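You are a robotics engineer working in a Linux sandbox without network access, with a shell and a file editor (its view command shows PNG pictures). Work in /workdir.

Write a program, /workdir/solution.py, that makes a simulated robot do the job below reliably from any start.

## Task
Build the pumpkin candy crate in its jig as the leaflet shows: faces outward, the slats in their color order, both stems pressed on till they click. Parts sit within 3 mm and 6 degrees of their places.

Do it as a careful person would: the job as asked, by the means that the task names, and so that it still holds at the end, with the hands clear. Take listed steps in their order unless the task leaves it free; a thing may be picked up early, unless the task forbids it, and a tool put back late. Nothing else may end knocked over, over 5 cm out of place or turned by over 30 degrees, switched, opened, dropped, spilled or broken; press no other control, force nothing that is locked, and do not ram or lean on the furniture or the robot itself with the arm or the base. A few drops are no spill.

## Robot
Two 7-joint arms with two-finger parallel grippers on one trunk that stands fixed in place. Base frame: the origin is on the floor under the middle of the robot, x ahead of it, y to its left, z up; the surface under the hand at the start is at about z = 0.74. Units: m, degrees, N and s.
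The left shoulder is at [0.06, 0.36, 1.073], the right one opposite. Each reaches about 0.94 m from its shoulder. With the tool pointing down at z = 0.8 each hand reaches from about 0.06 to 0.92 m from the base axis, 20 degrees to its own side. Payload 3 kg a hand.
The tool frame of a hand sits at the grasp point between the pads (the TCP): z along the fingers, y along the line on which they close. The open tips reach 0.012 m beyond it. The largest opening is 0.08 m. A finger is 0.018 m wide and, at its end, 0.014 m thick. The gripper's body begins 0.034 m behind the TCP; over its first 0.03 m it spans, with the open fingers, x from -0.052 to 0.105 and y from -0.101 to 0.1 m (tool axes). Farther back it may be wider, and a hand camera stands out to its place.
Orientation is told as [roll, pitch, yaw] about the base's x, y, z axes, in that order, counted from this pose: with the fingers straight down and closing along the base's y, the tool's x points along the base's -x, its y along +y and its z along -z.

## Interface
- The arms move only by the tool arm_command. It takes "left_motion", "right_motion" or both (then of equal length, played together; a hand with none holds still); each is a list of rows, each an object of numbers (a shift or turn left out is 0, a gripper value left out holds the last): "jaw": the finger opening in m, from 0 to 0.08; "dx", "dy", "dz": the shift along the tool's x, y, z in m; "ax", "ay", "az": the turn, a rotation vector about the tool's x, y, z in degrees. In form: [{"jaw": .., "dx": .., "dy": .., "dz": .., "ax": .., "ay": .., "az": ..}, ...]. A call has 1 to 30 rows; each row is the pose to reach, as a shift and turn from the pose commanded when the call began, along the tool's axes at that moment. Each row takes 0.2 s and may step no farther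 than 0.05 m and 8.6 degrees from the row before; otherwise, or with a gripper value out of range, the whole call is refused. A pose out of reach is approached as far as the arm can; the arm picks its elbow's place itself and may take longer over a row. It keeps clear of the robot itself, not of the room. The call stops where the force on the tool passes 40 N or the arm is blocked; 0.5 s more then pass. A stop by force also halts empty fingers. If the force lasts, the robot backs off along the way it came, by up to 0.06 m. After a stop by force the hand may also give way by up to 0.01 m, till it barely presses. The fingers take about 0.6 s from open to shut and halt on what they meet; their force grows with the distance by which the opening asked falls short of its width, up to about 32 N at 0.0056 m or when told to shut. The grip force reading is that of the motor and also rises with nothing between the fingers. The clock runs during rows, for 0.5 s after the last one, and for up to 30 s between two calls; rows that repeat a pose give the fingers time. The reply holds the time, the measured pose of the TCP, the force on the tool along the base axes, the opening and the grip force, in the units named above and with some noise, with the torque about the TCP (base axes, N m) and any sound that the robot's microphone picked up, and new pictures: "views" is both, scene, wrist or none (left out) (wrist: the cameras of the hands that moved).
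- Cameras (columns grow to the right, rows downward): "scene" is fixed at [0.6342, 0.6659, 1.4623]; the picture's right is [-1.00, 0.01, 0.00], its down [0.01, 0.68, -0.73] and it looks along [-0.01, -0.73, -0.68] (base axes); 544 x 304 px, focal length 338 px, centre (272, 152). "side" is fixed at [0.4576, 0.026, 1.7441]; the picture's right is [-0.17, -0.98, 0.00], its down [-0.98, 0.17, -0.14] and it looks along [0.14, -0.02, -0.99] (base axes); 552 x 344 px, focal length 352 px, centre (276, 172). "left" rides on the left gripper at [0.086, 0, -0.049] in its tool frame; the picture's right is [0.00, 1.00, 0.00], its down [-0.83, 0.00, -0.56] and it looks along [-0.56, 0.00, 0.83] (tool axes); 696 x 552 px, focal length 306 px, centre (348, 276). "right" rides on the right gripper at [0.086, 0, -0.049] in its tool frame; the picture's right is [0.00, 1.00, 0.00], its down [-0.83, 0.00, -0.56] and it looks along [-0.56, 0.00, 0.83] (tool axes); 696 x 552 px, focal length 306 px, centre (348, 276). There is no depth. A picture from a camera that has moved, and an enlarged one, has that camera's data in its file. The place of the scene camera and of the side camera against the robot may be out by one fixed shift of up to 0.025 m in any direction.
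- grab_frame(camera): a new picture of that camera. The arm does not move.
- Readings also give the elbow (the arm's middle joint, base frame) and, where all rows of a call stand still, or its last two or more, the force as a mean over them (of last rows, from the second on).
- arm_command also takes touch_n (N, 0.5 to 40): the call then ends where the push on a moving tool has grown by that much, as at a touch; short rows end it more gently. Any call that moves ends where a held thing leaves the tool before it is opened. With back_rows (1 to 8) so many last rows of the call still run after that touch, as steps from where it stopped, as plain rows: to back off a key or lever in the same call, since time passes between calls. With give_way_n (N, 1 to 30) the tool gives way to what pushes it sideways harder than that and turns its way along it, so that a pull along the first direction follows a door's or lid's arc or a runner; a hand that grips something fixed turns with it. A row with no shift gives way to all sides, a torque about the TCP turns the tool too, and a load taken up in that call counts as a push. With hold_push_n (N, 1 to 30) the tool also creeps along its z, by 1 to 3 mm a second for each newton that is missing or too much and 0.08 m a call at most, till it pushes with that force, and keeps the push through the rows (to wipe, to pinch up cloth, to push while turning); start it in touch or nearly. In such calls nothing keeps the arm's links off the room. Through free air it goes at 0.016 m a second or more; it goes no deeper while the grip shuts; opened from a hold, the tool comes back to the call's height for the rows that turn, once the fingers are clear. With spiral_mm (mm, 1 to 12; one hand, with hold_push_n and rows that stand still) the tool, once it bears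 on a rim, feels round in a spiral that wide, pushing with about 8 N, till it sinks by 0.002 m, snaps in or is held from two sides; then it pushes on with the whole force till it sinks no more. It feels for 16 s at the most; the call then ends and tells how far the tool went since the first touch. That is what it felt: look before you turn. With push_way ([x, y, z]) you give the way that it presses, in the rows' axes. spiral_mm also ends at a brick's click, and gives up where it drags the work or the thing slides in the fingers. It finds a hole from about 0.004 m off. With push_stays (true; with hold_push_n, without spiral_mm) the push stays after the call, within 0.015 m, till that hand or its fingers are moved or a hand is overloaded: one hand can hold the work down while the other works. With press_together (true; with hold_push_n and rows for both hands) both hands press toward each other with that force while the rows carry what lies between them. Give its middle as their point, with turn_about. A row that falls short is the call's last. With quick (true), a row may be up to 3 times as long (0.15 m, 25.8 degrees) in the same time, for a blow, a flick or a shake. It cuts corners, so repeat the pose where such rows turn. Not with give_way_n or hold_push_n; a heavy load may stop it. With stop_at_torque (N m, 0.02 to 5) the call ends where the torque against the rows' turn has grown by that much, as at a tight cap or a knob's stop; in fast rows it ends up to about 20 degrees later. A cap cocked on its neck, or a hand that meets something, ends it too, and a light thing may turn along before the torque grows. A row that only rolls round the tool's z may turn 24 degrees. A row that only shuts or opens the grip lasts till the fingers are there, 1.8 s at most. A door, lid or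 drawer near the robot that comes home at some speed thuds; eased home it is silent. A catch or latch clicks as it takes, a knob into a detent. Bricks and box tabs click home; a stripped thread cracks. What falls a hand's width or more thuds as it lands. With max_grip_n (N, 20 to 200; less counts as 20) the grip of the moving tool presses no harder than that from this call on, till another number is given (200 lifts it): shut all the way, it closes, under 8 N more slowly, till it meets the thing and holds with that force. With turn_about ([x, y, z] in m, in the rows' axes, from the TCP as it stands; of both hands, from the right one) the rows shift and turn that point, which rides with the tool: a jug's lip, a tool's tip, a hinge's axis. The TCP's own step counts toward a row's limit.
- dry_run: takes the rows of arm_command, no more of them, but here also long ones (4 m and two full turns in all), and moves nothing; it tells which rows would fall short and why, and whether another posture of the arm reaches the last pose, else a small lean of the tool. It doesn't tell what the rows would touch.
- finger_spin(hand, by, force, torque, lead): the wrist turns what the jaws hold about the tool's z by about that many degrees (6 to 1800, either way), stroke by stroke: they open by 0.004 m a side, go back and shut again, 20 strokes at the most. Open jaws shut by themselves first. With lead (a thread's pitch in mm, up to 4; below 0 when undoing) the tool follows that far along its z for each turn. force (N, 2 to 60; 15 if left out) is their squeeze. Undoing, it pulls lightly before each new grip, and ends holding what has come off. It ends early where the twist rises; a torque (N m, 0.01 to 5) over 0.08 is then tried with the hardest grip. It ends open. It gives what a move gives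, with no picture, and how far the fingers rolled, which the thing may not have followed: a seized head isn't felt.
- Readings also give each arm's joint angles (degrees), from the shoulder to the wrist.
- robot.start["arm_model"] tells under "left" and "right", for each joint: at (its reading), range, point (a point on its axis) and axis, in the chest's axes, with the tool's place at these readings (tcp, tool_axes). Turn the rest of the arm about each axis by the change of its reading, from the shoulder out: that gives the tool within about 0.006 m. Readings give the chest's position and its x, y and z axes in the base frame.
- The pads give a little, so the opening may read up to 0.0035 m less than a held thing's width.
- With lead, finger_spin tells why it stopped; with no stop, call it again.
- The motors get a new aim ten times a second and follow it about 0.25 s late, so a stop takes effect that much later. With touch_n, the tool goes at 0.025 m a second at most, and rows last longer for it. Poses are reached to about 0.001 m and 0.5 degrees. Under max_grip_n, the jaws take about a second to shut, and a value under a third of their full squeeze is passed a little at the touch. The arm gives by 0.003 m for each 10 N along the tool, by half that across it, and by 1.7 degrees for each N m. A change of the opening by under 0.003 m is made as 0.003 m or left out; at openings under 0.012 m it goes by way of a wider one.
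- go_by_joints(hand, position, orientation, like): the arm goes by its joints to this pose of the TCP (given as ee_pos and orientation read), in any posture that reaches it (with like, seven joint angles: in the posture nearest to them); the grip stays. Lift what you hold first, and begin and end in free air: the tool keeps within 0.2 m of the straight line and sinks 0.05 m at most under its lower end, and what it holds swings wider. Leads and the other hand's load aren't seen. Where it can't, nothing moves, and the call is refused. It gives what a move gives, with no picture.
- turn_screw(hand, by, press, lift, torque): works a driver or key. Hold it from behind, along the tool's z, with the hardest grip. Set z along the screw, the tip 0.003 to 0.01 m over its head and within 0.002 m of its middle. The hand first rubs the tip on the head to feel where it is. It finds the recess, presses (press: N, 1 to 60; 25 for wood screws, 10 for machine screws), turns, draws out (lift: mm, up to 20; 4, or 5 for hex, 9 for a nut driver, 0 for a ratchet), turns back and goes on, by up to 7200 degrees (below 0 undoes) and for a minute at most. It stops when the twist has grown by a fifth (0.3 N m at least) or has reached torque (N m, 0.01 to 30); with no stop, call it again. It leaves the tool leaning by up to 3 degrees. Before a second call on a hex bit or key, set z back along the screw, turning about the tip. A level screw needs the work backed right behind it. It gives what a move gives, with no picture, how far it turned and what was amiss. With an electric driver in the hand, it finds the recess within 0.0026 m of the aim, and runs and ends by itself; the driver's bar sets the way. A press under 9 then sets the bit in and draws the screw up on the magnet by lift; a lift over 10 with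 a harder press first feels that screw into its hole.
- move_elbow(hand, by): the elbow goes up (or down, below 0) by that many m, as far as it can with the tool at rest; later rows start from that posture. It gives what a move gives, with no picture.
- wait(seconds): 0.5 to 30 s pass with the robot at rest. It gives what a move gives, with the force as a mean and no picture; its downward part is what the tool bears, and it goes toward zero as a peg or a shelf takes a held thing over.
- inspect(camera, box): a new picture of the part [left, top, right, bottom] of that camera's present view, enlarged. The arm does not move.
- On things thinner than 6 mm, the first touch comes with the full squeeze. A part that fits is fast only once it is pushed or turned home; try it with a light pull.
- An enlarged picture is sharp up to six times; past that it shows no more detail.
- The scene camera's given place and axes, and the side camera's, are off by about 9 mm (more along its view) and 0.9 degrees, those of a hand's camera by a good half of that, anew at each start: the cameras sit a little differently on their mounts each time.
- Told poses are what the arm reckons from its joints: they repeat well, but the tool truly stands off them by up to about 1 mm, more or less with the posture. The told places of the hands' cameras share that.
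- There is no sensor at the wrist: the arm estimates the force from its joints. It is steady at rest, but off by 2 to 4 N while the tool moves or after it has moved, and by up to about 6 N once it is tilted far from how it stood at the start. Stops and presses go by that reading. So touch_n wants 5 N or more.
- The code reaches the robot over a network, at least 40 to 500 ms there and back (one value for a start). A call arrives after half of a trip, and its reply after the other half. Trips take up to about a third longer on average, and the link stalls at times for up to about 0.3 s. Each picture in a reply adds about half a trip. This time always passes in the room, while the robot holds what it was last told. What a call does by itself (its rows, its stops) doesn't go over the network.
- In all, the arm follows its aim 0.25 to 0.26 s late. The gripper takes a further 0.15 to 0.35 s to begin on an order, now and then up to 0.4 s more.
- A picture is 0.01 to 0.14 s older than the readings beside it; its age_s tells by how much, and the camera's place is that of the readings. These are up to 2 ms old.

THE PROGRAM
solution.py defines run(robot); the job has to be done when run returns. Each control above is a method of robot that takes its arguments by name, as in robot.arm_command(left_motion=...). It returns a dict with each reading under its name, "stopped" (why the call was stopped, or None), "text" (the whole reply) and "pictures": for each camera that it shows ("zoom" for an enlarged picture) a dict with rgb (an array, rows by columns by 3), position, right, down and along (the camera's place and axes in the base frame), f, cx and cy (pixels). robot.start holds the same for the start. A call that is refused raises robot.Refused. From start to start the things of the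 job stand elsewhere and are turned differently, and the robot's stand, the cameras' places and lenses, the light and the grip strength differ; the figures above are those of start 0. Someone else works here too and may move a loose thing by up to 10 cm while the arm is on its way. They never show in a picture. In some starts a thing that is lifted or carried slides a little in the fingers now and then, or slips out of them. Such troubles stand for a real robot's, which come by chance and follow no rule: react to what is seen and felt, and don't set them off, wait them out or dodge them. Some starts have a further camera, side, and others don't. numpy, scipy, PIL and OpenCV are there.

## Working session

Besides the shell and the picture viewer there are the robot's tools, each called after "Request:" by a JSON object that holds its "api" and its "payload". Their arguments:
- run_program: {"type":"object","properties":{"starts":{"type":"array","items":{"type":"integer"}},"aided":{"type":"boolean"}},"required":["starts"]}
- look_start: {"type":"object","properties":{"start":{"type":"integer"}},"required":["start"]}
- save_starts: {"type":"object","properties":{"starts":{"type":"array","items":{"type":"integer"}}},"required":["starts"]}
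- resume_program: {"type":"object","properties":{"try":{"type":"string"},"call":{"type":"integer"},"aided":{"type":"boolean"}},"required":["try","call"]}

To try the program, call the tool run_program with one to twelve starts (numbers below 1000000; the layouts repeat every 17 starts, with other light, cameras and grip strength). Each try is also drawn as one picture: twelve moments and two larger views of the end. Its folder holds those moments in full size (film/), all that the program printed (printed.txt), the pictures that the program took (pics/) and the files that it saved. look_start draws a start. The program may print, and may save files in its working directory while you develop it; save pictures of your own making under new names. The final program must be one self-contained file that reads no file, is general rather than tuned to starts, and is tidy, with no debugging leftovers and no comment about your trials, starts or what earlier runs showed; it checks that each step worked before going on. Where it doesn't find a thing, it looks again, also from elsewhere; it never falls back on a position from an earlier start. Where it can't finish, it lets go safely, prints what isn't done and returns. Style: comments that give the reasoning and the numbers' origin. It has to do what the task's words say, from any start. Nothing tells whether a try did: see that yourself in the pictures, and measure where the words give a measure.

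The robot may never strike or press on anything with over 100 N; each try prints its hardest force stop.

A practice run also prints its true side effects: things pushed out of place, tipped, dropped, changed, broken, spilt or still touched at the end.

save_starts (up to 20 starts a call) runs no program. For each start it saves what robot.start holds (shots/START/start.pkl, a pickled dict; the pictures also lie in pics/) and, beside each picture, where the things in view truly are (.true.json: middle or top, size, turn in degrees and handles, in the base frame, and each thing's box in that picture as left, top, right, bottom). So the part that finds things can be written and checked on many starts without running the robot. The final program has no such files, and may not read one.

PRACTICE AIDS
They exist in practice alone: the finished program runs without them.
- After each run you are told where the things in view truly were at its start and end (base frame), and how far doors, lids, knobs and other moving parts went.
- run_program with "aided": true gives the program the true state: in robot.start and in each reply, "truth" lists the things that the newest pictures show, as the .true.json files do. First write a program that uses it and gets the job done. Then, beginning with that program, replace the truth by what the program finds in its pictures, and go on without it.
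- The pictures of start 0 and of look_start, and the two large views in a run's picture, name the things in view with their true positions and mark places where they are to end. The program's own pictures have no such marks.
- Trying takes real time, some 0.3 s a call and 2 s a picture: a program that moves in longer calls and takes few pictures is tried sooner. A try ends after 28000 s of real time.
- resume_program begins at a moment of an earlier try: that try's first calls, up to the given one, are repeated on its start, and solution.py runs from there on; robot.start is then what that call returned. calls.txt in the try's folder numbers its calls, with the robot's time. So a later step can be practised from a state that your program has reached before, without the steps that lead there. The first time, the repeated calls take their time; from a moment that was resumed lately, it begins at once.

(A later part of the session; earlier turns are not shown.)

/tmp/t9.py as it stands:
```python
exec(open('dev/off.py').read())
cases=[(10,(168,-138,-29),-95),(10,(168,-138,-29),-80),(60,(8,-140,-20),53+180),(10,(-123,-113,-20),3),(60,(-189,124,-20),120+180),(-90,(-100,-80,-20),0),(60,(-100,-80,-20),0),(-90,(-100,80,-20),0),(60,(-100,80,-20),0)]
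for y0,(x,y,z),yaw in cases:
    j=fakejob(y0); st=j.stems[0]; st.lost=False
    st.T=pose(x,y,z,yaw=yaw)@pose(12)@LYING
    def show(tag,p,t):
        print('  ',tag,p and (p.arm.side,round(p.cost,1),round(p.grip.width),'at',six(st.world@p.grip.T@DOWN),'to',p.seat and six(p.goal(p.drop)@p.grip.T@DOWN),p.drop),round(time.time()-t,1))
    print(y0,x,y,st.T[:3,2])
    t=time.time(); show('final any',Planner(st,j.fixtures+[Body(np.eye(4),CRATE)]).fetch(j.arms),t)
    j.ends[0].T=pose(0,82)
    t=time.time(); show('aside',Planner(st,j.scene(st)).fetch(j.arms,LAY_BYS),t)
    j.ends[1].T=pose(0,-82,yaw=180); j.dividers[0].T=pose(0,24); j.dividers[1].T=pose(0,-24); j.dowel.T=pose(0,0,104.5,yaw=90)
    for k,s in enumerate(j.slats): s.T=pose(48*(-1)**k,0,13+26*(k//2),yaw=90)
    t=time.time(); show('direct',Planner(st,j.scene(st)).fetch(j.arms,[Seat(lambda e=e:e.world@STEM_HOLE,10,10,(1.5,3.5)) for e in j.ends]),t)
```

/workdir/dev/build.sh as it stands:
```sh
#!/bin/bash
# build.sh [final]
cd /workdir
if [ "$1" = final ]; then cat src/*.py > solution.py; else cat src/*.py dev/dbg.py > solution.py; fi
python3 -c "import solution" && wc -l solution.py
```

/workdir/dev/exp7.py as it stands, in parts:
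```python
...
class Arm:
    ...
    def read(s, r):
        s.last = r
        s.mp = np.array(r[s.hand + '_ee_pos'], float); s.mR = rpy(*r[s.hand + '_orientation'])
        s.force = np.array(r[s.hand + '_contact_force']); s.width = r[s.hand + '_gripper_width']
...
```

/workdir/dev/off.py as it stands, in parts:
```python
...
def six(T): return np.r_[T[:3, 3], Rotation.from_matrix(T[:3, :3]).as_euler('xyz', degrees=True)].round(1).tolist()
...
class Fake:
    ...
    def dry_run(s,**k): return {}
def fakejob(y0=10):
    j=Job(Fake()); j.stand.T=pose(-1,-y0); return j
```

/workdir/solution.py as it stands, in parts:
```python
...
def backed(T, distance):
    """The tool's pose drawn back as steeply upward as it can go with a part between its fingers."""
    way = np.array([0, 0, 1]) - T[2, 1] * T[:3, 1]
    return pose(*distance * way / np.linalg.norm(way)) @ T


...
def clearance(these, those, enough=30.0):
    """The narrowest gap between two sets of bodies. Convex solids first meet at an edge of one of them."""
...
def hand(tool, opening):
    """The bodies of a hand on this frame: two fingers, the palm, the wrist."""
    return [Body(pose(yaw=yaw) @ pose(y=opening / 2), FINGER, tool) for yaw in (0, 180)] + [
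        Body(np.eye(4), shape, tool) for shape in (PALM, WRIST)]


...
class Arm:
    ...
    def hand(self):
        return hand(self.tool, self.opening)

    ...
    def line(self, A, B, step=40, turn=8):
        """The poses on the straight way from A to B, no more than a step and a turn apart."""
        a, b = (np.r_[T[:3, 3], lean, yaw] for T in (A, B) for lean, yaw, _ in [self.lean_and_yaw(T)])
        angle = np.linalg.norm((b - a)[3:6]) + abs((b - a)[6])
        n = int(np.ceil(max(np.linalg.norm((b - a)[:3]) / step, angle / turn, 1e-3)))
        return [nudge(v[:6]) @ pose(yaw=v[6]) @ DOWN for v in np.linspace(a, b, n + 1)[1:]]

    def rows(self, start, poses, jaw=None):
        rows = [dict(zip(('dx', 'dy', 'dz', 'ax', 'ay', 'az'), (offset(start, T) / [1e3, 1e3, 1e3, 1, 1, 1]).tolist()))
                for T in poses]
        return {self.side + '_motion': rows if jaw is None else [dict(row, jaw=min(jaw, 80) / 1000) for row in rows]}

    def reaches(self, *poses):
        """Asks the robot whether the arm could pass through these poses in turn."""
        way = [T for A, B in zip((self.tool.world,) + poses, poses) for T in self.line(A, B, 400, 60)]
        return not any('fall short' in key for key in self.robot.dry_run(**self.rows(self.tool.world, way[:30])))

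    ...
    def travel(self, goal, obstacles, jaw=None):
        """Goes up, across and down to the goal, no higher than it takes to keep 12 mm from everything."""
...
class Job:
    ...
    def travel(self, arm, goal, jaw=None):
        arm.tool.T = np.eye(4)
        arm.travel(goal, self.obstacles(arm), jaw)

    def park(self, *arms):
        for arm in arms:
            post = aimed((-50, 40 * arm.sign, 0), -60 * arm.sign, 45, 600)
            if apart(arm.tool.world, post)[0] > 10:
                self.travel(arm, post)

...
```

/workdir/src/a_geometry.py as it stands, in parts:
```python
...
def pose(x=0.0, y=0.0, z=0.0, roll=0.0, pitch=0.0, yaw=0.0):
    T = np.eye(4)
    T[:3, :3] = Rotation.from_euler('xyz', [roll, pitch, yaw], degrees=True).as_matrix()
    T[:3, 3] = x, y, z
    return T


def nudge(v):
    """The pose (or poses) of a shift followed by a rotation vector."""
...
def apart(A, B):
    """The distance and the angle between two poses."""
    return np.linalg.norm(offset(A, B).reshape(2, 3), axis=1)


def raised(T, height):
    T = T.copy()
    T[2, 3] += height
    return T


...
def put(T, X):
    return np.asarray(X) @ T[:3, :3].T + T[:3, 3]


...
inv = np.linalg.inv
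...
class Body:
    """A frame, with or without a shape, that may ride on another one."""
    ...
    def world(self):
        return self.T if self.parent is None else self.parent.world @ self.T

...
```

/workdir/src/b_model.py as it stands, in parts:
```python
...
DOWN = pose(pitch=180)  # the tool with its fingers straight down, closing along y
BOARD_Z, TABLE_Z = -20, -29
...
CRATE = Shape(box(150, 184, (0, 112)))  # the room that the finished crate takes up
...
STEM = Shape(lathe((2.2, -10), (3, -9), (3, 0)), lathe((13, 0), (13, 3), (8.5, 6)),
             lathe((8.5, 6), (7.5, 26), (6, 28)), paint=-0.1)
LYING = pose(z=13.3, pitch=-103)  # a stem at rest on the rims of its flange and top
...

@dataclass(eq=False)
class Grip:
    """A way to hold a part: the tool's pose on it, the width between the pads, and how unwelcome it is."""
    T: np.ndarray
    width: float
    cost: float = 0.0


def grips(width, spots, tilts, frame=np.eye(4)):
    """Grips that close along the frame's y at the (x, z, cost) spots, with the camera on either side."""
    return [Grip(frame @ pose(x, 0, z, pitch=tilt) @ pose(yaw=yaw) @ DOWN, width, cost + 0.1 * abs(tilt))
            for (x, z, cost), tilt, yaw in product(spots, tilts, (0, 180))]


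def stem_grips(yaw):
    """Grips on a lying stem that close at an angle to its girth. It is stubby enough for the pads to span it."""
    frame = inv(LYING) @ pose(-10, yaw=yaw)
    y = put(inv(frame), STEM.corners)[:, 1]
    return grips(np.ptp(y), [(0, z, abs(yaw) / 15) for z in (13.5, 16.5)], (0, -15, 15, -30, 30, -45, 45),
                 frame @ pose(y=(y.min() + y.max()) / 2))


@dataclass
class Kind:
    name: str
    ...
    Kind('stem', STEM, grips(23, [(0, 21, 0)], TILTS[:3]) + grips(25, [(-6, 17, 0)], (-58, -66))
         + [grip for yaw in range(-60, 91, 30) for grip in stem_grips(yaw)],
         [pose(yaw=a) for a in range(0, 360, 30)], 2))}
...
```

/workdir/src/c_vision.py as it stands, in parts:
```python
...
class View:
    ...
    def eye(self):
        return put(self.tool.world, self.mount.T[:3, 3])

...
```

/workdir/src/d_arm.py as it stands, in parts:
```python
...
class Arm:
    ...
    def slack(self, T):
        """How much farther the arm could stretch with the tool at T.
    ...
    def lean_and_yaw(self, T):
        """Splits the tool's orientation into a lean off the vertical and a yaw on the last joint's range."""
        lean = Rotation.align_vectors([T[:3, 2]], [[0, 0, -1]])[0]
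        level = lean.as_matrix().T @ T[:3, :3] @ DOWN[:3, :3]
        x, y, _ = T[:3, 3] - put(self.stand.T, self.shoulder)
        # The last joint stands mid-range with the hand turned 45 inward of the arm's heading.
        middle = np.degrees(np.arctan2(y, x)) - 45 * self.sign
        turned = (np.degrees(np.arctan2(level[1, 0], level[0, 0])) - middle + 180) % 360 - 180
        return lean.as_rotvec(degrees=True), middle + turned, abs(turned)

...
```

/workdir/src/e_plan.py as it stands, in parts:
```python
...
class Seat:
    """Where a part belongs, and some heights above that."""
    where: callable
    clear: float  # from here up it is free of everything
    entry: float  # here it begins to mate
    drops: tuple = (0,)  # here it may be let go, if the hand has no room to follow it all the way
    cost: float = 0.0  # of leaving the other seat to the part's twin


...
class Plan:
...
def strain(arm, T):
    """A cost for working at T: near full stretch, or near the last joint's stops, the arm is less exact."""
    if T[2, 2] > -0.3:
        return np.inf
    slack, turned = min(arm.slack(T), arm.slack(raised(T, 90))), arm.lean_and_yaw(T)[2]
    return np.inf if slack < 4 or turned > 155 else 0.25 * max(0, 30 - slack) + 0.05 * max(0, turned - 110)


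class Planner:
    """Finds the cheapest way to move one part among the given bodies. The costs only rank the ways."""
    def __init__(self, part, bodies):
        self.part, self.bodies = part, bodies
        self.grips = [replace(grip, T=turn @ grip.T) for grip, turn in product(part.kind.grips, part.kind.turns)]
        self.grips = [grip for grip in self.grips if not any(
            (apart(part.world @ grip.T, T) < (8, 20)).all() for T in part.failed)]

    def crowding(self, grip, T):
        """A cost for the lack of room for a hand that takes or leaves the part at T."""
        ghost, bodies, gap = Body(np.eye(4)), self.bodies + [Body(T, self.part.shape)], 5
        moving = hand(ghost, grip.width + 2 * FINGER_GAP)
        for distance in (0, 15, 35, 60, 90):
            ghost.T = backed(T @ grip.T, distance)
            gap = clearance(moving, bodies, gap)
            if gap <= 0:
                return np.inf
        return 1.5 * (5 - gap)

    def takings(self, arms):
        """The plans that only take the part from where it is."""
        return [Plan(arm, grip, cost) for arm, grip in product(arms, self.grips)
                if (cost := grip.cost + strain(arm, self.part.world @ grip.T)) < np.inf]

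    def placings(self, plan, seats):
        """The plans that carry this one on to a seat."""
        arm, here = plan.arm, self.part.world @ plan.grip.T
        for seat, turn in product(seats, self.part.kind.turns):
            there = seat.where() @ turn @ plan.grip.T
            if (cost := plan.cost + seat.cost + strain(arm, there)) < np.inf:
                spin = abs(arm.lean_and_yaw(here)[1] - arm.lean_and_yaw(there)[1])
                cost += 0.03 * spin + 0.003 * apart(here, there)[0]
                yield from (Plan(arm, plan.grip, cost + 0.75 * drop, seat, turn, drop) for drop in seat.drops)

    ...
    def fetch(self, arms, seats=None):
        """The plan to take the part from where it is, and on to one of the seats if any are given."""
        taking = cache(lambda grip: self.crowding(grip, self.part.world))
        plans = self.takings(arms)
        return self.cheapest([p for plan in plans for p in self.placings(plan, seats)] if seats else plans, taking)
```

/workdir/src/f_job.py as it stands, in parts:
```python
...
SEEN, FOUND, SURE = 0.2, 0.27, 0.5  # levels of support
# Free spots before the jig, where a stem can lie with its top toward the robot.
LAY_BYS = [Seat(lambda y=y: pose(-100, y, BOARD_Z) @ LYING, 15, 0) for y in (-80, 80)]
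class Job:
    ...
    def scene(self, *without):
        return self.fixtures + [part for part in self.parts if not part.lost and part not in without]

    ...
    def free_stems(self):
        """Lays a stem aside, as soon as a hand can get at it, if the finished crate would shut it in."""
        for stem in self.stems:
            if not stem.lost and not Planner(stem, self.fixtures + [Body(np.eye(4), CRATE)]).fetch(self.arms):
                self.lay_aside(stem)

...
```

```bash
cd /workdir && cat > dev/ed.py <<'E'
A='src/a_geometry.py'; B='src/b_model.py'; C='src/c_vision.py'; D='src/d_arm.py'; P='src/e_plan.py'; F='src/f_job.py'; G='dev/dbg.py'
def sub(path, a, b, n=1):
    s=open(path).read(); assert a in s, (path,a); open(path,'w').write(s.replace(a,b,n))
def cut(path, a, b, new):
    s=open(path).read(); i=s.index(a); j=s.index(b,i); open(path,'w').write(s[:i]+new+s[j:])
E
python3 - <<'E'
exec(open('dev/ed.py').read())
cut(B,'def stem_grips','@dataclass\nclass Kind','''def stem_grips(yaw):
    """Grips on a lying stem that close at an angle to its girth. It is stubby enough for the pads to span it."""
    frame = inv(LYING) @ pose(-10, yaw=yaw)
    y = put(inv(frame), STEM.corners)[:, 1]
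    frame, cost = frame @ pose(y=(y.min() + y.max()) / 2), abs(yaw) / 15
    by_the_tips = [grips(np.ptp(y), [(x, 16.5, cost + 4)], [7.5 * x], frame) for x in (-6, 6)]  # for a far reach
    return sum(by_the_tips, grips(np.ptp(y), [(0, z, cost) for z in (13.5, 16.5)], range(-45, 46, 15), frame))


''')
sub(B,'range(-60, 91, 30) for grip','range(-75, 91, 15) for grip')
sub(P,'slack < 4 or','slack < 2 or')
cut(P,'        self.grips = [replace','    def crowding','''        self.grips = [replace(grip, T=turn @ grip.T) for grip, turn in product(part.kind.grips, part.kind.turns)]

    def worth_trying(self, T):
        """A round part can always be met level from its sides. What has failed once is not tried again."""
        level = self.part.kind.axis is None or abs(T[2, 1]) < 0.1
        return level and not any((apart(T, failed) < (8, 20)).all() for failed in self.part.failed)

''')
sub(P,'''        return [Plan(arm, grip, cost) for arm, grip in product(arms, self.grips)
''','''        grips = [grip for grip in self.grips if self.worth_trying(self.part.world @ grip.T)]
        return [Plan(arm, grip, cost) for arm, grip in product(arms, grips)
''')
cut(D,'        lean = Rotation.align','        x, y, _ =','''        x, y, z = T[:3, 2]
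        lean = np.array([y, -x, 0]) * np.degrees(np.arctan2(np.hypot(x, y), -z)) / (np.hypot(x, y) + 1e-12)
        level = nudge(np.r_[0, 0, 0, -lean]) @ T @ DOWN
''')
sub(D,'return lean.as_rotvec(degrees=True), middle','return lean, middle')
sub(F,'[Body(np.eye(4), CRATE)]).fetch(self.arms)','[Body(np.eye(4), CRATE)]).fetch(self.arms, LAY_BYS)')
E
sed -i 's/CRATE)\]).fetch(j.arms)/CRATE)]).fetch(j.arms,LAY_BYS)/' /tmp/t9.py; python3 /tmp/t9.py | cut -c1-200 | head -20; dev/build.sh
```

```text
10 168 -138 [ 0.08  0.97 -0.22]
   final any None 0.1
   aside None 0.2
   direct None 0.1
10 168 -138 [-0.17  0.96 -0.22]
   final any None 0.1
   aside None 0.1
   direct None 0.1
60 8 -140 [ 0.59  0.78 -0.22]
   final any None 1.5
   aside ('right', np.float64(11.8), 30, 'at', [5.8, -141.5, -3.5, 0.0, -0.0, 83.0], 'to', [-109.5, 79.1, -3.5, 0.0, 0.0, -150.0], 0) 1.4
   direct None 0.2
10 -123 -113 [-0.97 -0.05 -0.22]
   final any ('right', np.float64(13.4), 26, 'at', [-121.0, -112.9, -3.5, -0.0, -30.0, 3.0], 'to', [-110.0, -80.0, -3.5, 0.0, -30.0, 0.0], 0) 3.0
   aside ('left', np.float64(7.5), 30, 'at', [-120.4, -113.8, -3.5, 0.0, 0.0, -147.0], 'to', [-109.5, 79.1, -3.5, 0.0, 0.0, -150.0], 0) 2.5
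   direct ('left', np.float64(18.2), 25, 'at', [-128.9, -113.3, -4.7, -0.0, 37.0, -177.0], 'to', [0.0, 92.5, 130.5, -0.0, -66.0, -90.0], 1.5) 1.0
60 -189 124 [-0.49  0.84 -0.22]
   final any ('left', np.float64(22.2), 30, 'at', [-188.5, 121.4, -3.5, -0.0, -30.0, -30.0], 'to', [-109.5, -80.9, -3.5, 0.0, -30.0, 30.0], 0) 4.8
   aside None 5.1
   direct ('right', np.float64(21.7), 26, 'at', [-193.6, 125.1, -3.5, 0.0, 45.0, 135.0], 'to', [-7.4, 86.2, 127.7, -26.5, -55.5, 48.9], 1.5) 0.7
1273 solution.py
```

```bash
cd /workdir && cat > /tmp/t10.py <<'E'
exec(open('dev/off.py').read())
j=fakejob(10); st=j.stems[0]; st.lost=False
st.T=pose(168,-138,-29,yaw=-90)@pose(12)@LYING; j.ends[0].T=pose(0,82)
P=Planner(st,j.scene(st))
L=sorted(((j.right.slack(st.world@g.T),i) for i,g in enumerate(P.grips) if P.worth_trying(st.world@g.T)),reverse=True)[:14]
for s,i in L:
    g=P.grips[i]; T=st.world@g.T
    print(round(s,1),round(j.right.slack(raised(T,90)),1),six(T@DOWN),round(g.width),round(j.right.lean_and_yaw(T)[2]),P.crowding(g,st.world))
print(j.right.shoulder, put(j.stand.T,j.right.shoulder))
E
python3 /tmp/t10.py
```

```text
5.6 29.6 [162.3, -142.1, -12.5, 0.0, 45.0, -165.0] 39 135 inf
5.6 29.6 [162.3, -142.1, -12.5, 0.0, -45.0, 15.0] 39 45 inf
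5.6 32.3 [160.1, -139.8, -16.1, -19.3, 72.8, 154.8] 39 109 inf
5.6 32.3 [160.1, -139.8, -16.1, 19.3, -72.8, -25.2] 39 71 inf
4.7 27.6 [162.0, -140.8, -12.5, 0.0, 45.0, 180.0] 39 120 5.023863607376246
4.7 27.6 [162.0, -140.8, -12.5, 0.0, -45.0, 0.0] 39 60 inf
4.4 27.4 [162.8, -143.0, -12.5, -0.0, 45.0, -150.0] 36 150 inf
4.4 27.4 [162.8, -143.0, -12.5, 0.0, -45.0, 30.0] 36 30 inf
4.2 26.7 [163.1, -141.9, -11.8, -3.1, 42.1, -169.5] 39 132 6.388200433065137
4.2 26.7 [163.1, -141.9, -11.8, 3.1, -42.1, 10.5] 39 48 inf
2.6 25.8 [162.8, -141.7, -17.8, -3.1, 42.1, -169.5] 39 132 inf
2.6 25.8 [162.8, -141.7, -17.8, 3.1, -42.1, 10.5] 39 48 inf
2.2 29.0 [165.3, -140.7, -13.3, 10.7, -58.3, -15.8] 39 70 inf
2.2 29.0 [165.3, -140.7, -13.3, -10.7, 58.3, 164.2] 39 110 inf
[-689.86 -359.98  303.9 ] [-690.86 -369.98  303.9 ]
```

```bash
cd /workdir && python3 - <<'E'
exec(open('dev/ed.py').read())
sub(P,'''    cost: float = 0.0  # of leaving the other seat to the part's twin
''','''    cost: float = 0.0
    turns: list = None  # in which the part may sit there, if not in all of its own
''')
sub(P,'''        for seat, turn in product(seats, self.part.kind.turns):
''','''        for seat, turn in [(seat, turn) for seat in seats for turn in seat.turns or self.part.kind.turns]:
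''')
cut(F,'# Free spots before','\n\n','''# Free spots before the jig for a stem, which is best laid with its top toward the robot.
LAY_BYS = [Seat(lambda T=pose(-110, y, BOARD_Z, yaw=yaw) @ pose(10) @ LYING: T, 15, 0, cost=abs(yaw) / 5, turns=[pose()])
           for y, yaw in product((-80, 80), range(-90, 91, 30))]''')
sub(P,'''abs(T[2, 1]) < 0.1''','''abs(T[2, 1]) < 0.04''')
E
python3 /tmp/t9.py | cut -c1-200 | head -20; dev/build.sh
```

```text
10 168 -138 [ 0.08  0.97 -0.22]
   final any None 0.1
   aside ('right', np.float64(50.4), 39, 'at', [161.8, -140.3, -12.5, 0.0, 45.0, 175.0], 'to', [-116.0, -80.8, -3.5, 0.0, 45.0, 180.0], 0) 0.1
   direct None 0.1
10 168 -138 [-0.17  0.96 -0.22]
   final any None 0.1
   aside ('right', np.float64(51.3), 39, 'at', [162.3, -140.0, -12.5, 0.0, 45.0, 175.0], 'to', [-115.9, -79.0, -3.5, 0.0, 45.0, 165.0], 0) 0.1
   direct None 0.1
60 8 -140 [ 0.59  0.78 -0.22]
   final any None 1.4
   aside ('right', np.float64(11.8), 30, 'at', [5.8, -141.5, -3.5, 0.0, -0.0, 83.0], 'to', [-109.5, 79.1, -3.5, 0.0, 0.0, -150.0], 0) 1.2
   direct None 0.2
10 -123 -113 [-0.97 -0.05 -0.22]
   final any ('right', np.float64(13.4), 26, 'at', [-121.0, -112.9, -3.5, -0.0, -30.0, 3.0], 'to', [-110.0, -80.0, -3.5, 0.0, -30.0, 0.0], 0) 2.4
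   aside ('left', np.float64(7.5), 30, 'at', [-120.4, -113.8, -3.5, 0.0, 0.0, -147.0], 'to', [-109.5, 79.1, -3.5, 0.0, 0.0, -150.0], 0) 2.2
   direct ('left', np.float64(18.2), 25, 'at', [-128.9, -113.3, -4.7, -0.0, 37.0, -177.0], 'to', [0.0, 92.5, 130.5, -0.0, -66.0, -90.0], 1.5) 1.0
60 -189 124 [-0.49  0.84 -0.22]
   final any ('left', np.float64(22.2), 30, 'at', [-188.5, 121.4, -3.5, -0.0, -30.0, -30.0], 'to', [-109.5, -80.9, -3.5, 0.0, -30.0, 30.0], 0) 3.8
   aside ('left', np.float64(22.3), 39, 'at', [-187.9, 121.7, -3.5, 0.0, 0.0, -165.0], 'to', [-109.9, -80.5, -3.5, 0.0, 0.0, -165.0], 0) 4.0
   direct ('right', np.float64(21.7), 26, 'at', [-193.6, 125.1, -3.5, 0.0, 45.0, 135.0], 'to', [-7.4, 86.2, 127.7, -26.5, -55.5, 48.9], 1.5) 0.7
1275 solution.py
```

Request:
{"api": "run_program", "payload": {"starts": [0,1,4]}}

```text
start 0: the program ran to its end; ended at 605 s after 355 calls; force stops 0; side effects: none; picture: runs/013_start0/film.png
truly, at the start (base frame, m): pumpkin end middle [0.766, -0.18, 0.815], turned 90.0 degrees; crate divider middle [0.606, -0.18, 0.794], turned -90.0 degrees; pumpkin end middle [0.766, -0.265, 0.815], turned -90.0 degrees; crate divider middle [0.606, -0.265, 0.794], turned -90.0 degrees; black crate slat middle [0.66, 0.245, 0.765], turned -90.0 degrees; black crate slat middle [0.786, 0.245, 0.765], turned -90.0 degrees; green crate slat middle [0.576, 0.245, 0.765], turned -90.0 degrees; green crate slat middle [0.702, 0.245, 0.765], turned -90.0 degrees; purple crate slat middle [0.618, 0.245, 0.765], turned -90.0 degrees; purple crate slat middle [0.744, 0.245, 0.765], turned -90.0 degrees; dowel handle middle [0.595, 0.01, 0.765], turned -90.0 degrees; pumpkin stem middle [0.596, 0.132, 0.772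], turned -90.0 degrees; pumpkin stem middle [0.631, -0.102, 0.76], turned 105.0 degrees; folded orange t-shirt middle [0.706, 0.496, 0.771], turned -89.0 degrees; folded orange t-shirt middle [0.716, 0.5, 0.75], turned -91.0 degrees; crate assembly board middle [0.701, 0.01, 0.753], turned -90.0 degrees
truly, at the end (base frame, m): pumpkin end middle [0.75, 0.093, 0.817], turned 90.0 degrees; crate divider middle [0.606, -0.18, 0.794], turned -90.0 degrees; pumpkin end middle [0.751, -0.071, 0.817], turned -90.0 degrees; crate divider middle [0.606, -0.265, 0.794], turned -90.0 degrees; black crate slat middle [0.703, 0.011, 0.782], turned -90.0 degrees; black crate slat middle [0.798, 0.011, 0.782], turned -90.0 degrees; green crate slat middle [0.703, 0.011, 0.808], turned -90.0 degrees; green crate slat middle [0.799, 0.011, 0.808], turned -90.0 degrees; purple crate slat middle [0.606, 0.235, 0.764], turned -88.0 degrees; purple crate slat middle [0.799, 0.011, 0.834], turned -90.0 degrees; dowel handle middle [0.595, 0.01, 0.765], turned -90.0 degrees; pumpkin stem middle [0.596, 0.132, 0.772], turned -90.0 degrees; pumpkin stem middle [0.631, -0.102, 0.76], turned 105.0 degrees; crate floor middle [0.751, 0.011, 0.759], turned -90.0 degrees; crate assembly board middle [0.701, 0.01, 0.753], turned -90.0 degrees; folded orange t-shirt middle [0.706, 0.496, 0.771], turned -89.0 degrees
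placed 7 calls 355 cpu 145 | [  121]    STOP stopped in row 7 (left hand): the held thing left the tool; the commanded pose is now the measured one | [  121] call 312 TROUBLE it slipped from the fingers | [  145] call 355 TROUBLE the purple slat could not be put in place | Not finished: the purple slat could not be put in place

start 1: the program ran to its end; ended at 973 s after 567 calls; force stops 0; side effects: none; picture: runs/013_start1/film.png
truly, at the start (base frame, m): pumpkin end middle [0.766, -0.18, 0.815], turned 90.0 degrees; crate divider middle [0.606, -0.18, 0.794], turned -90.0 degrees; pumpkin end middle [0.766, -0.265, 0.815], turned -90.0 degrees; crate divider middle [0.606, -0.265, 0.794], turned -90.0 degrees; black crate slat middle [0.66, 0.245, 0.765], turned -90.0 degrees; black crate slat middle [0.786, 0.245, 0.765], turned -90.0 degrees; green crate slat middle [0.576, 0.245, 0.765], turned -90.0 degrees; green crate slat middle [0.702, 0.245, 0.765], turned -90.0 degrees; purple crate slat middle [0.618, 0.245, 0.765], turned -90.0 degrees; purple crate slat middle [0.744, 0.245, 0.765], turned -90.0 degrees; dowel handle middle [0.595, 0.01, 0.765], turned -90.0 degrees; pumpkin stem middle [0.596, 0.132, 0.772], turned -90.0 degrees; pumpkin stem middle [0.919, -0.128, 0.751], turned -172.0 degrees; crate assembly board middle [0.701, 0.01, 0.753], turned -90.0 degrees; crate floor middle [0.751, 0.01, 0.759], turned -90.0 degrees; pumpkin lid middle [0.786, -0.415, 0.777], turned -90.0 degrees
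truly, at the end (base frame, m): pumpkin end middle [0.751, 0.093, 0.817], turned 90.0 degrees; crate divider middle [0.751, 0.035, 0.796], turned -90.0 degrees; pumpkin end middle [0.751, -0.071, 0.817], turned -90.0 degrees; crate divider middle [0.751, -0.013, 0.796], turned -90.0 degrees; black crate slat middle [0.703, 0.01, 0.782], turned -90.0 degrees; black crate slat middle [0.799, 0.011, 0.782], turned -90.0 degrees; green crate slat middle [0.703, 0.011, 0.808], turned -90.0 degrees; green crate slat middle [0.799, 0.011, 0.808], turned -90.0 degrees; purple crate slat middle [0.704, 0.011, 0.834], turned -90.0 degrees; purple crate slat middle [0.799, 0.011, 0.834], turned -90.0 degrees; dowel handle middle [0.751, 0.01, 0.873], turned -90.0 degrees; pumpkin stem middle [0.751, 0.097, 0.89], turned -75.0 degrees; pumpkin stem middle [0.919, -0.128, 0.751], turned -172.0 degrees
placed 12 calls 567 cpu 199 | [  106]    STOP stopped in row 11 (left hand): the held thing left the tool; the commanded pose is now the measured one | [  106] call 271 TROUBLE it slipped from the fingers | [  199] call 567 TROUBLE the stem could not be put in place | Not finished: the stem could not be put in place

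start 4: the program ran to its end; ended at 837 s after 471 calls; force stops 0; side effects: none; picture: runs/013_start4/film.png
truly, at the start (base frame, m): pumpkin end middle [0.766, -0.13, 0.815], turned 90.0 degrees; crate divider middle [0.606, -0.13, 0.794], turned -90.0 degrees; pumpkin end middle [0.766, -0.215, 0.815], turned -90.0 degrees; crate divider middle [0.606, -0.215, 0.794], turned -90.0 degrees; black crate slat middle [0.66, 0.295, 0.765], turned -90.0 degrees; black crate slat middle [0.786, 0.295, 0.765], turned -90.0 degrees; green crate slat middle [0.576, 0.295, 0.765], turned -90.0 degrees; green crate slat middle [0.702, 0.295, 0.765], turned -90.0 degrees; purple crate slat middle [0.618, 0.295, 0.765], turned -90.0 degrees; purple crate slat middle [0.744, 0.295, 0.765], turned -90.0 degrees; dowel handle middle [0.595, 0.06, 0.765], turned -90.0 degrees; pumpkin stem middle [0.563, 0.182, 0.76], turned 170.0 degrees; pumpkin stem middle [0.757, -0.081, 0.76], turned 3.0 degrees; crate floor middle [0.751, 0.06, 0.759], turned -90.0 degrees; crate assembly board middle [0.701, 0.06, 0.753], turned -90.0 degrees; pumpkin lid middle [0.786, -0.365, 0.777], turned -90.0 degrees
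truly, at the end (base frame, m): pumpkin end middle [0.751, 0.143, 0.817], turned 90.0 degrees; crate divider middle [0.751, 0.036, 0.796], turned -90.0 degrees; pumpkin end middle [0.751, -0.021, 0.817], turned -90.0 degrees; crate divider middle [0.75, 0.085, 0.796], turned -90.0 degrees; black crate slat middle [0.703, 0.062, 0.782], turned -90.0 degrees; black crate slat middle [0.799, 0.061, 0.782], turned -90.0 degrees; green crate slat middle [0.703, 0.062, 0.808], turned -90.0 degrees; green crate slat middle [0.799, 0.061, 0.808], turned -90.0 degrees; purple crate slat middle [0.703, 0.06, 0.834], turned -90.0 degrees; purple crate slat middle [0.799, 0.062, 0.834], turned -90.0 degrees; dowel handle middle [0.751, 0.061, 0.873], turned -90.0 degrees; pumpkin stem middle [0.563, 0.182, 0.76], turned 169.0 degrees; pumpkin stem middle [0.758, -0.081, 0.76], turned 4.0 degrees
placed 11 calls 471 cpu 162 | [  162] call 471 TROUBLE the stem could not be put in place | Not finished: the stem could not be put in place
```

```bash
cd /workdir && cat > dev/brief.sh <<'E'
#!/bin/bash
# brief.sh run_dir : the main events of a log
grep -E "PLAN|FIND|found|close-ups|TROUBLE|STOP|HEARD|PRESS|touch|dry|Error|File|HAND" /workdir/runs/$1/log.txt | cut -c1-${2:-210}
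E
chmod +x dev/brief.sh; dev/brief.sh 013_start0 | tail -9; grep -A8 "FIND purple" runs/013_start0/log.txt | cut -c1-150; echo; dev/brief.sh 013_start1 150 | grep -v "PLAN \(end\|divider\|purple\|dowel\|black\)"; echo;  dev/brief.sh 013_start4 | grep -v "PLAN \(end\|divider\|purple\|dowel\|black\|green\)"
```

```text
[  113] call 277 PLAN purple slat left cost 5.4 drop 0 grip [32.0, 0.0, 9.0, 0.0, -20.0, 180.0] from [-7.0, 267.0, 5.0, 0.0, -20.0, -90.0] to [48.5, 32.1, 74.0, 0.0, -20.0, -89.7] slack 114 26
[  120] call 305 PLAN purple slat left cost 0.8 drop 0 grip [0.0, 0.0, 9.0, 0.0, -0.0, 180.0] from [-133.0, 235.0, 5.0, 0.0, -0.0, -90.0] to [-47.4, 0.2, 74.0, 0.0, -0.0, -89.6] slack 229 74
[  121]    STOP stopped in row 7 (left hand): the held thing left the tool; the commanded pose is now the measured one
[  121]    HEARD thud
[  121] call 312 TROUBLE it slipped from the fingers
[  121] call 313 FIND purple slat
[  134]   close-ups of [-146.  224.   -3.] 3
[  144]   found [-147.0, 224.9, -8.8, -133.5, 0.1, -87.7] axis [ 0.72  0.03 -0.69]
[  145] call 355 TROUBLE the purple slat could not be put in place
[  121] call 313 FIND purple slat
[  134]   close-ups of [-146.  224.   -3.] 3
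[  139]   v055 sup 0.22 purple slat [-154.9, 224.5, 4.4, -13.6, 0.1, 92.2] bias [-0.1 -0.  -0.1] [ 0.7  0.2 -0. ]
[  144]   v056 sup 0.29 purple slat [-147.0, 224.9, -8.8, -133.5, 0.1, -87.7] bias [-0.2 -0.1 -0.2] [0.7 0.2 0. ]
[  144]   found [-147.0, 224.9, -8.8, -133.5, 0.1, -87.7] axis [ 0.72  0.03 -0.69]
[  145] call 355 TROUBLE the purple slat could not be put in place
Not finished: the purple slat could not be put in place

[   10] call 37 FIND stem
[   25]   close-ups of [-157.  121.    6.] 3
[   29]   found [-155.1, 122.0, -5.8, -0.2, -0.2, -164.3] axis [ 0. -0.  1.]
[   29] call 47 FIND stem
[   46]   close-ups of [ 167. -137.  -19.] 2
[   48]   found [170.1, -147.0, -15.8, 180.0, 76.9, -79.0] axis [-0.19  0.96 -0.23]
[   90] call 201 PLAN green slat left cost 7.3 drop 0 grip [32.0, 0.0, 9.0, 0.0, -10.0, 180.0] from [-49.0, 267.0, 5.0, 0.0, -10.0, -90.0] to [47.4, 3
[   97] call 231 PLAN green slat left cost 2.4 drop 0 grip [32.0, 0.0, 9.0, 0.0, -0.0, 180.0] from [-175.0, 267.0, 5.0, 0.0, -0.0, -90.0] to [-47.8, 3
[  106]    STOP stopped in row 11 (left hand): the held thing left the tool; the commanded pose is now the measured one
[  106]    HEARD thud
[  106] call 271 TROUBLE it slipped from the fingers
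[  106] call 272 FIND purple slat
[  121]   close-ups of [  2. 204.   5.] 3
[  125]   found [3.2, 194.5, 4.1, 11.6, -7.3, -89.8] axis [-0.2   0.12  0.97]
[  161]    dry right row 1 (row 1: the arm would meet the other arm; short by 0.011 m and 1.0 degrees; no clear posture reaches the last pose from her
[  176]    touch right [ 0.4 -1.4 -0.3]
[  191] call 530 PLAN stem left cost 2.2 drop 1.5 grip [0.0, 0.0, 21.0, 0.0, -0.0, 0.0] from [-155.0, 122.0, 15.2, -0.2, -0.2, -164.3] to [0.3, 86.0, 
[  191]    dry right row 1 (row 1: the arm would meet the other arm; short by 0.047 m and 4.0 degrees; no clear posture reaches the last pose from her
[  191]    dry right row 1 (row 1: the arm would meet the other arm; short by 0.079 m and 9.0 degrees; no clear posture reaches the last pose from her
[  198] call 561 PRESS
[  199]    HEARD snap
[  199]    touch left [1.9 0.8 0.3]
[  199] call 567 TROUBLE the stem could not be put in place

[   11] call 37 FIND stem
[   25]   close-ups of [   7. -140.  -10.] 3
[   29]   found [1.2, -148.5, -6.7, 180.0, 77.0, -126.9] axis [ 0.58  0.78 -0.23]
[   29] call 47 FIND stem
[   45]   close-ups of [-188.  123.  -10.] 3
[   49]   found [-183.6, 114.0, -6.7, 180.0, 77.2, -59.7] axis [-0.49  0.84 -0.22]
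[  120]    dry left  row 3, 4, 5 (row 3: the arm would meet the other arm; short by 0.01 m and 2.0 degrees; another posture of the arm reaches the last pose)
[  120]    dry left  row 2, 3, 4 (row 2: the arm would meet the other arm; short by 0.009 m and 1.0 degrees; another posture of the arm reaches the last pose)
[  120]    dry left  row 3, 4, 5 (row 3: the arm would meet the other arm; short by 0.01 m and 2.0 degrees; another posture of the arm reaches the last pose)
[  120]    dry left  row 2, 3, 4 (row 2: the arm would meet the other arm; short by 0.009 m and 1.0 degrees; another posture of the arm reaches the last pose)
[  121]    dry left  row 2, 3, 4 (row 2: the arm would meet the other arm; short by 0.009 m and 1.0 degrees; another posture of the arm reaches the last pose)
[  121]    dry left  row 2, 3, 4 (row 2: the arm would meet the other arm; short by 0.009 m and 1.0 degrees; another posture of the arm reaches the last pose)
[  134]    dry left  row 2 (row 2: the arm would meet the other arm; short by 0.004 m and 0.0 degrees; another posture of the arm reaches the last pose)
[  134]    dry left  row 3 (row 3: the arm would meet the other arm; short by 0.004 m and 1.0 degrees; another posture of the arm reaches the last pose)
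[  134]    dry left  row 2, 3, 4 (row 2: the arm would meet the other arm; short by 0.01 m and 1.0 degrees; another posture of the arm reaches the last pose)
[  135]    dry left  row 2, 3, 4 (row 2: the arm would meet the other arm; short by 0.01 m and 1.0 degrees; another posture of the arm reaches the last pose)
[  143]    touch right [-2.72 -0.56 12.67]
[  162] call 471 TROUBLE the stem could not be put in place
```

View /workdir/runs/013_start0/v056.jpg

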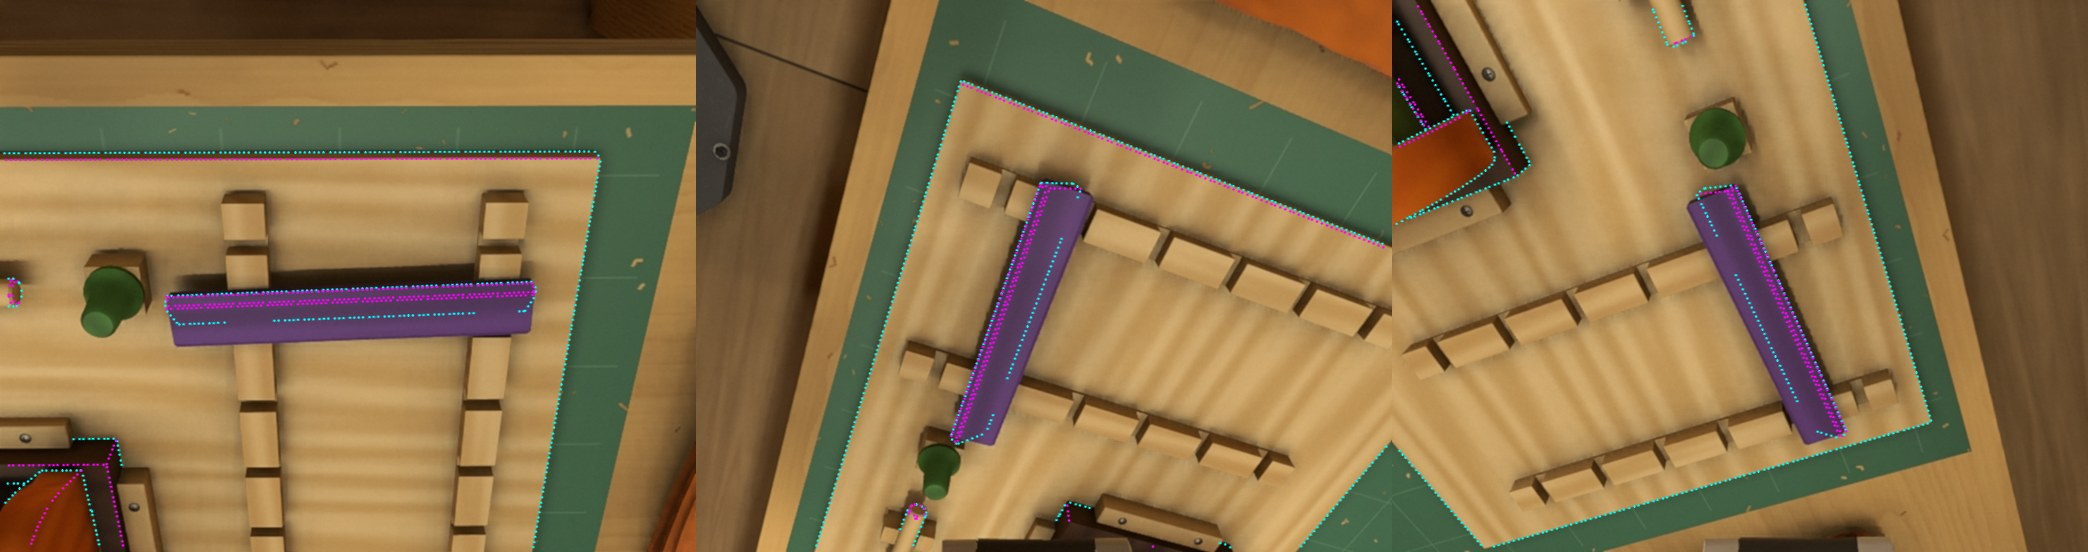

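```bash
cd /workdir && grep -B7 -A6 "touch right" runs/013_start4/log.txt | grep -v dry | cut -c1-175; grep -A22 "PLAN stem" runs/013_start1/log.txt | grep -v dry| cut -c1-165
```

```text
[  140]     off seat [-0.   0.  96.9  0.3 -0.1  0. ] in hand [-0.1  0.1  0.1  0.1  0.2 -0. ] w 5.1 F [-0.89  1.38  1.56]
[  141]   v067 sup 0.52 divider [2.4, 23.5, 17.7, -0.1, -1.4, 0.1] bias [-0.5  0.6 -0.7] [-0.4 -0.6  0.1]
[  141]     off seat [ 2.4 -0.5 17.7 -0.1 -1.4  0.1] in hand [-0.6  0.   0.1  0.  -0.6 -0.1] w 5.1 F [-1.29  1.87  1.44]
[  142]   v068 sup 0.54 divider [-1.1, 24.4, 18.0, 0.1, 0.8, -0.1] bias [-0.6  0.7 -0.7] [-0.1 -0.6 -0.1]
[  142]     off seat [-1.1  0.4 18.   0.1  0.8 -0.1] in hand [-0.4  0.   0.1 -0.1 -0.   0. ] w 5.1 F [-0.16  2.31  1.52]
[  143]   v069 sup 0.54 divider [0.2, 23.8, 18.0, -0.1, -0.2, -0.0] bias [-0.6  0.7 -0.7] [-0.1 -0.6 -0. ]
[  143]     off seat [ 0.2 -0.2 18.  -0.1 -0.2 -0. ] in hand [-0.3  0.1  0.  -0.1 -0.3 -0. ] w 5.1 F [-0.88  1.22  1.07]
[  143]    touch right [-2.72 -0.56 12.67]
[  144]   v070 sup 0.53 divider [-0.1, 24.0, 15.0, -0.5, 0.4, -0.2] bias [-0.5  0.8 -0.7] [-0.3 -0.6  0.4]
[  144]     off seat [-0.1  0.  15.  -0.5  0.4 -0.2] in hand [-0.4  0.1  0.1  0.4  0.3  0.1] w 5.1 F [-2.72 -0.56 12.67]
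[  145]   v071 sup 0.50 divider [-0.2, 24.2, 24.9, -0.5, 0.2, -0.1] bias [-0.5  0.7 -0.7] [-0.  -0.4 -0. ]
[  145]     off seat [-0.2  0.2 24.9 -0.5  0.2 -0.1] in hand [-0.3  0.1 -0.1  0.4  0.  -0. ] w 5.1 F [-0.68  1.29  0.11]
[  146]   v072 sup 0.52 divider [0.7, 24.3, 18.0, 0.2, 0.0, -0.1] bias [-0.5  0.6 -0.7] [-0.  -0.7  0.1]
[  146]     off seat [ 0.7  0.3 18.   0.2  0.  -0.1] in hand [-0.4  0.1 -0.   0.4 -0.  -0. ] w 5.1 F [-0.51  1.74  1.75]
[  191] call 530 PLAN stem left cost 2.2 drop 1.5 grip [0.0, 0.0, 21.0, 0.0, -0.0, 0.0] from [-155.0, 122.0, 15.2, -0.2, -0.2, -164.3] to [0.3, 86.0, 134.5, -0.2, 0.
[  191]   v098 sup 0.38 stem [-154.7, 121.7, -5.0, -0.1, -0.2, -165.0] bias [-0.2 -0.1 -0.2]
[  193]   v099 sup 0.40 stem [0.3, 85.0, 136.7, -0.7, 0.0, -149.8] bias [-0.7  0.3 -1. ] [ 1.2 -2.  -1.6]
[  193]     off seat [ 0.2 -1.  24.5  0.4  0.2 -0. ] in hand [ 0.2  0.4  0.6 -0.  -0.3  0.1] w 20.6 F [ 2.57  0.33 -1.37]
[  194]   v100 sup 0.39 stem [0.6, 86.2, 124.9, -0.0, -0.2, -149.9] bias [-0.6  0.3 -0.3] [ 1.  -2.1 -1.2]
[  194]     off seat [ 0.4  0.1 12.7 -0.3  0.1 -0.1] in hand [ 0.3  0.4  0.6 -0.  -0.3  0.1] w 20.6 F [ 2.7  -0.57 -0.94]
[  195]   v101 sup 0.39 stem [-0.0, 85.4, 124.8, -0.3, 0.3, -149.9] bias [-0.6  0.3 -0.1] [ 0.9 -2.1 -1.1]
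[  195]     off seat [-0.1 -0.6 12.7  0.2 -0.2 -0.2] in hand [ 0.2  0.4  0.6  0.  -0.2  0.1] w 20.6 F [ 2.54 -0.28 -0.7 ]
[  196]   v102 sup 0.40 stem [0.5, 86.4, 125.7, -0.3, 0.4, -149.5] bias [-0.5  0.4 -0.2] [ 1.  -2.1 -1.2]
[  196]     off seat [ 0.4  0.3 13.5  0.2 -0.3  0.3] in hand [ 0.2  0.4  0.6  0.  -0.1  0.2] w 20.6 F [ 1.4   0.02 -0.28]
[  197]   v103 sup 0.35 stem [0.6, 86.4, 113.8, -0.1, 0.4, -149.5] bias [-0.8  0.3 -0.3] [ 0.9 -2.  -1.1]
[  197]     off seat [ 0.6  0.3  1.6  0.  -0.4  0.3] in hand [ 0.2  0.4  0.6 -0.1 -0.2  0.3] w 20.6 F [ 2.09 -1.36  3.71]
[  198]   v104 sup 0.44 stem [0.4, 86.4, 113.9, -0.2, 0.1, -149.8] bias [-0.6  0.4 -0.1] [ 0.9 -2.1 -1.1]
[  198] call 561 PRESS
[  199]   v105 sup 0.39 stem [0.3, 86.7, 114.1, -0.2, 0.1, -149.8] bias [-0.8 -0.5 -0.7]
[  199]    HEARD snap
[  199]    touch left [1.9 0.8 0.3]
The stem is in place.
[  199] call 567 TROUBLE the stem could not be put in place
Not finished: the stem could not be put in place
```

```bash
cd /workdir
cat > dev/exp_hand.py <<'E'

def run(robot):
    j = Job(robot); L, R = j.arms
    # slat along x, giver across the width at +x end or -x end, taker across the thickness
    for name, giver, taker, s in (('Lgives', L, R, 1), ('Rgives', R, L, -1)):
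      for e in (1, -1):
        j.park(L, R)
        M = pose(-170, 0, 130)
        g = M @ pose(60 * e, roll=-45 * s) @ pose(yaw=180 if e > 0 else 0) @ DOWN
        print(name, e, 'giver reach', giver.reaches(g), round(giver.lean_and_yaw(g)[2]), round(giver.slack(g)))
        try:
            j.travel(giver, g, 26)
        except Trouble as t:
            print(t); continue
        out = []
        for sep in (120, 100, 80, 65, 50):
            t = M @ pose((60 - sep) * e, roll=45 * s) @ pose(yaw=0 if e > 0 else 180) @ DOWN
            way = [T for A, B in zip((taker.tool.world, backed(t, 60)), (backed(t, 60), t)) for T in taker.line(A, B, 400, 60)]
            r = robot.dry_run(**taker.rows(taker.tool.world, way))
            out.append((sep, round(clearance(giver.hand(), hand(Body(t), 20))), [str(v)[:90] for k, v in r.items() if 'short' in k]))
        print('  ', round(taker.lean_and_yaw(t)[2]), out)
E
cat src/*.py dev/exp_hand.py > solution.py
```

```text
(no output)
```

Request:
{"api": "run_program", "payload": {"starts": [0]}}

```text
start 0: the program ran to its end; ended at 48 s after 37 calls; force stops 0; side effects: none; picture: runs/014_start0/film.png
truly, at the start (base frame, m): pumpkin end middle [0.766, -0.18, 0.815], turned 90.0 degrees; crate divider middle [0.606, -0.18, 0.794], turned -90.0 degrees; pumpkin end middle [0.766, -0.265, 0.815], turned -90.0 degrees; crate divider middle [0.606, -0.265, 0.794], turned -90.0 degrees; black crate slat middle [0.66, 0.245, 0.765], turned -90.0 degrees; black crate slat middle [0.786, 0.245, 0.765], turned -90.0 degrees; green crate slat middle [0.576, 0.245, 0.765], turned -90.0 degrees; green crate slat middle [0.702, 0.245, 0.765], turned -90.0 degrees; purple crate slat middle [0.618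, 0.245, 0.765], turned -90.0 degrees; purple crate slat middle [0.744, 0.245, 0.765], turned -90.0 degrees; dowel handle middle [0.595, 0.01, 0.765], turned -90.0 degrees; pumpkin stem middle [0.596, 0.132, 0.772], turned -90.0 degrees; pumpkin stem middle [0.631, -0.102, 0.76], turned 105.0 degrees; folded orange t-shirt middle [0.706, 0.496, 0.771], turned -89.0 degrees; folded orange t-shirt middle [0.716, 0.5, 0.75], turned -91.0 degrees; crate assembly board middle [0.701, 0.01, 0.753], turned -90.0 degrees
truly, at the end (base frame, m): pumpkin end middle [0.766, -0.18, 0.815], turned 90.0 degrees; crate divider middle [0.606, -0.18, 0.794], turned -90.0 degrees; pumpkin end middle [0.766, -0.265, 0.815], turned -90.0 degrees; crate divider middle [0.606, -0.265, 0.794], turned -90.0 degrees; black crate slat middle [0.66, 0.245, 0.765], turned -90.0 degrees; black crate slat middle [0.786, 0.245, 0.765], turned -90.0 degrees; green crate slat middle [0.576, 0.245, 0.765], turned -90.0 degrees; green crate slat middle [0.702, 0.245, 0.765], turned -90.0 degrees; purple crate slat middle [0.618, 0.245, 0.765], turned -90.0 degrees; purple crate slat middle [0.744, 0.245, 0.765], turned -90.0 degrees; dowel handle middle [0.595, 0.01, 0.765], turned -90.0 degrees; pumpkin stem middle [0.596, 0.132, 0.772], turned -90.0 degrees; pumpkin stem middle [0.631, -0.102, 0.76], turned 105.0 degrees; crate assembly board middle [0.701, 0.01, 0.753], turned -90.0 degrees; crate floor middle [0.751, 0.01, 0.759], turned -90.0 degrees
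Lgives 1 giver reach True 103 184
   79 [(120, 29, []), (100, 24, []), (80, 16, []), (65, 6, []), (50, 6, [])]
Lgives -1 giver reach True 83 293
   100 [(120, 29, []), (100, 23, []), (80, 16, []), (65, 7, []), (50, 7, [])]
Rgives 1 giver reach True 103 184
   79 [(120, 29, []), (100, 23, []), (80, 15, []), (65, 6, []), (50, 6, [])]
Rgives -1 giver reach True 83 293
   100 [(120, 29, []), (100, 23, []), (80, 16, []), (65, 6, []), (50, 6, [])]
```

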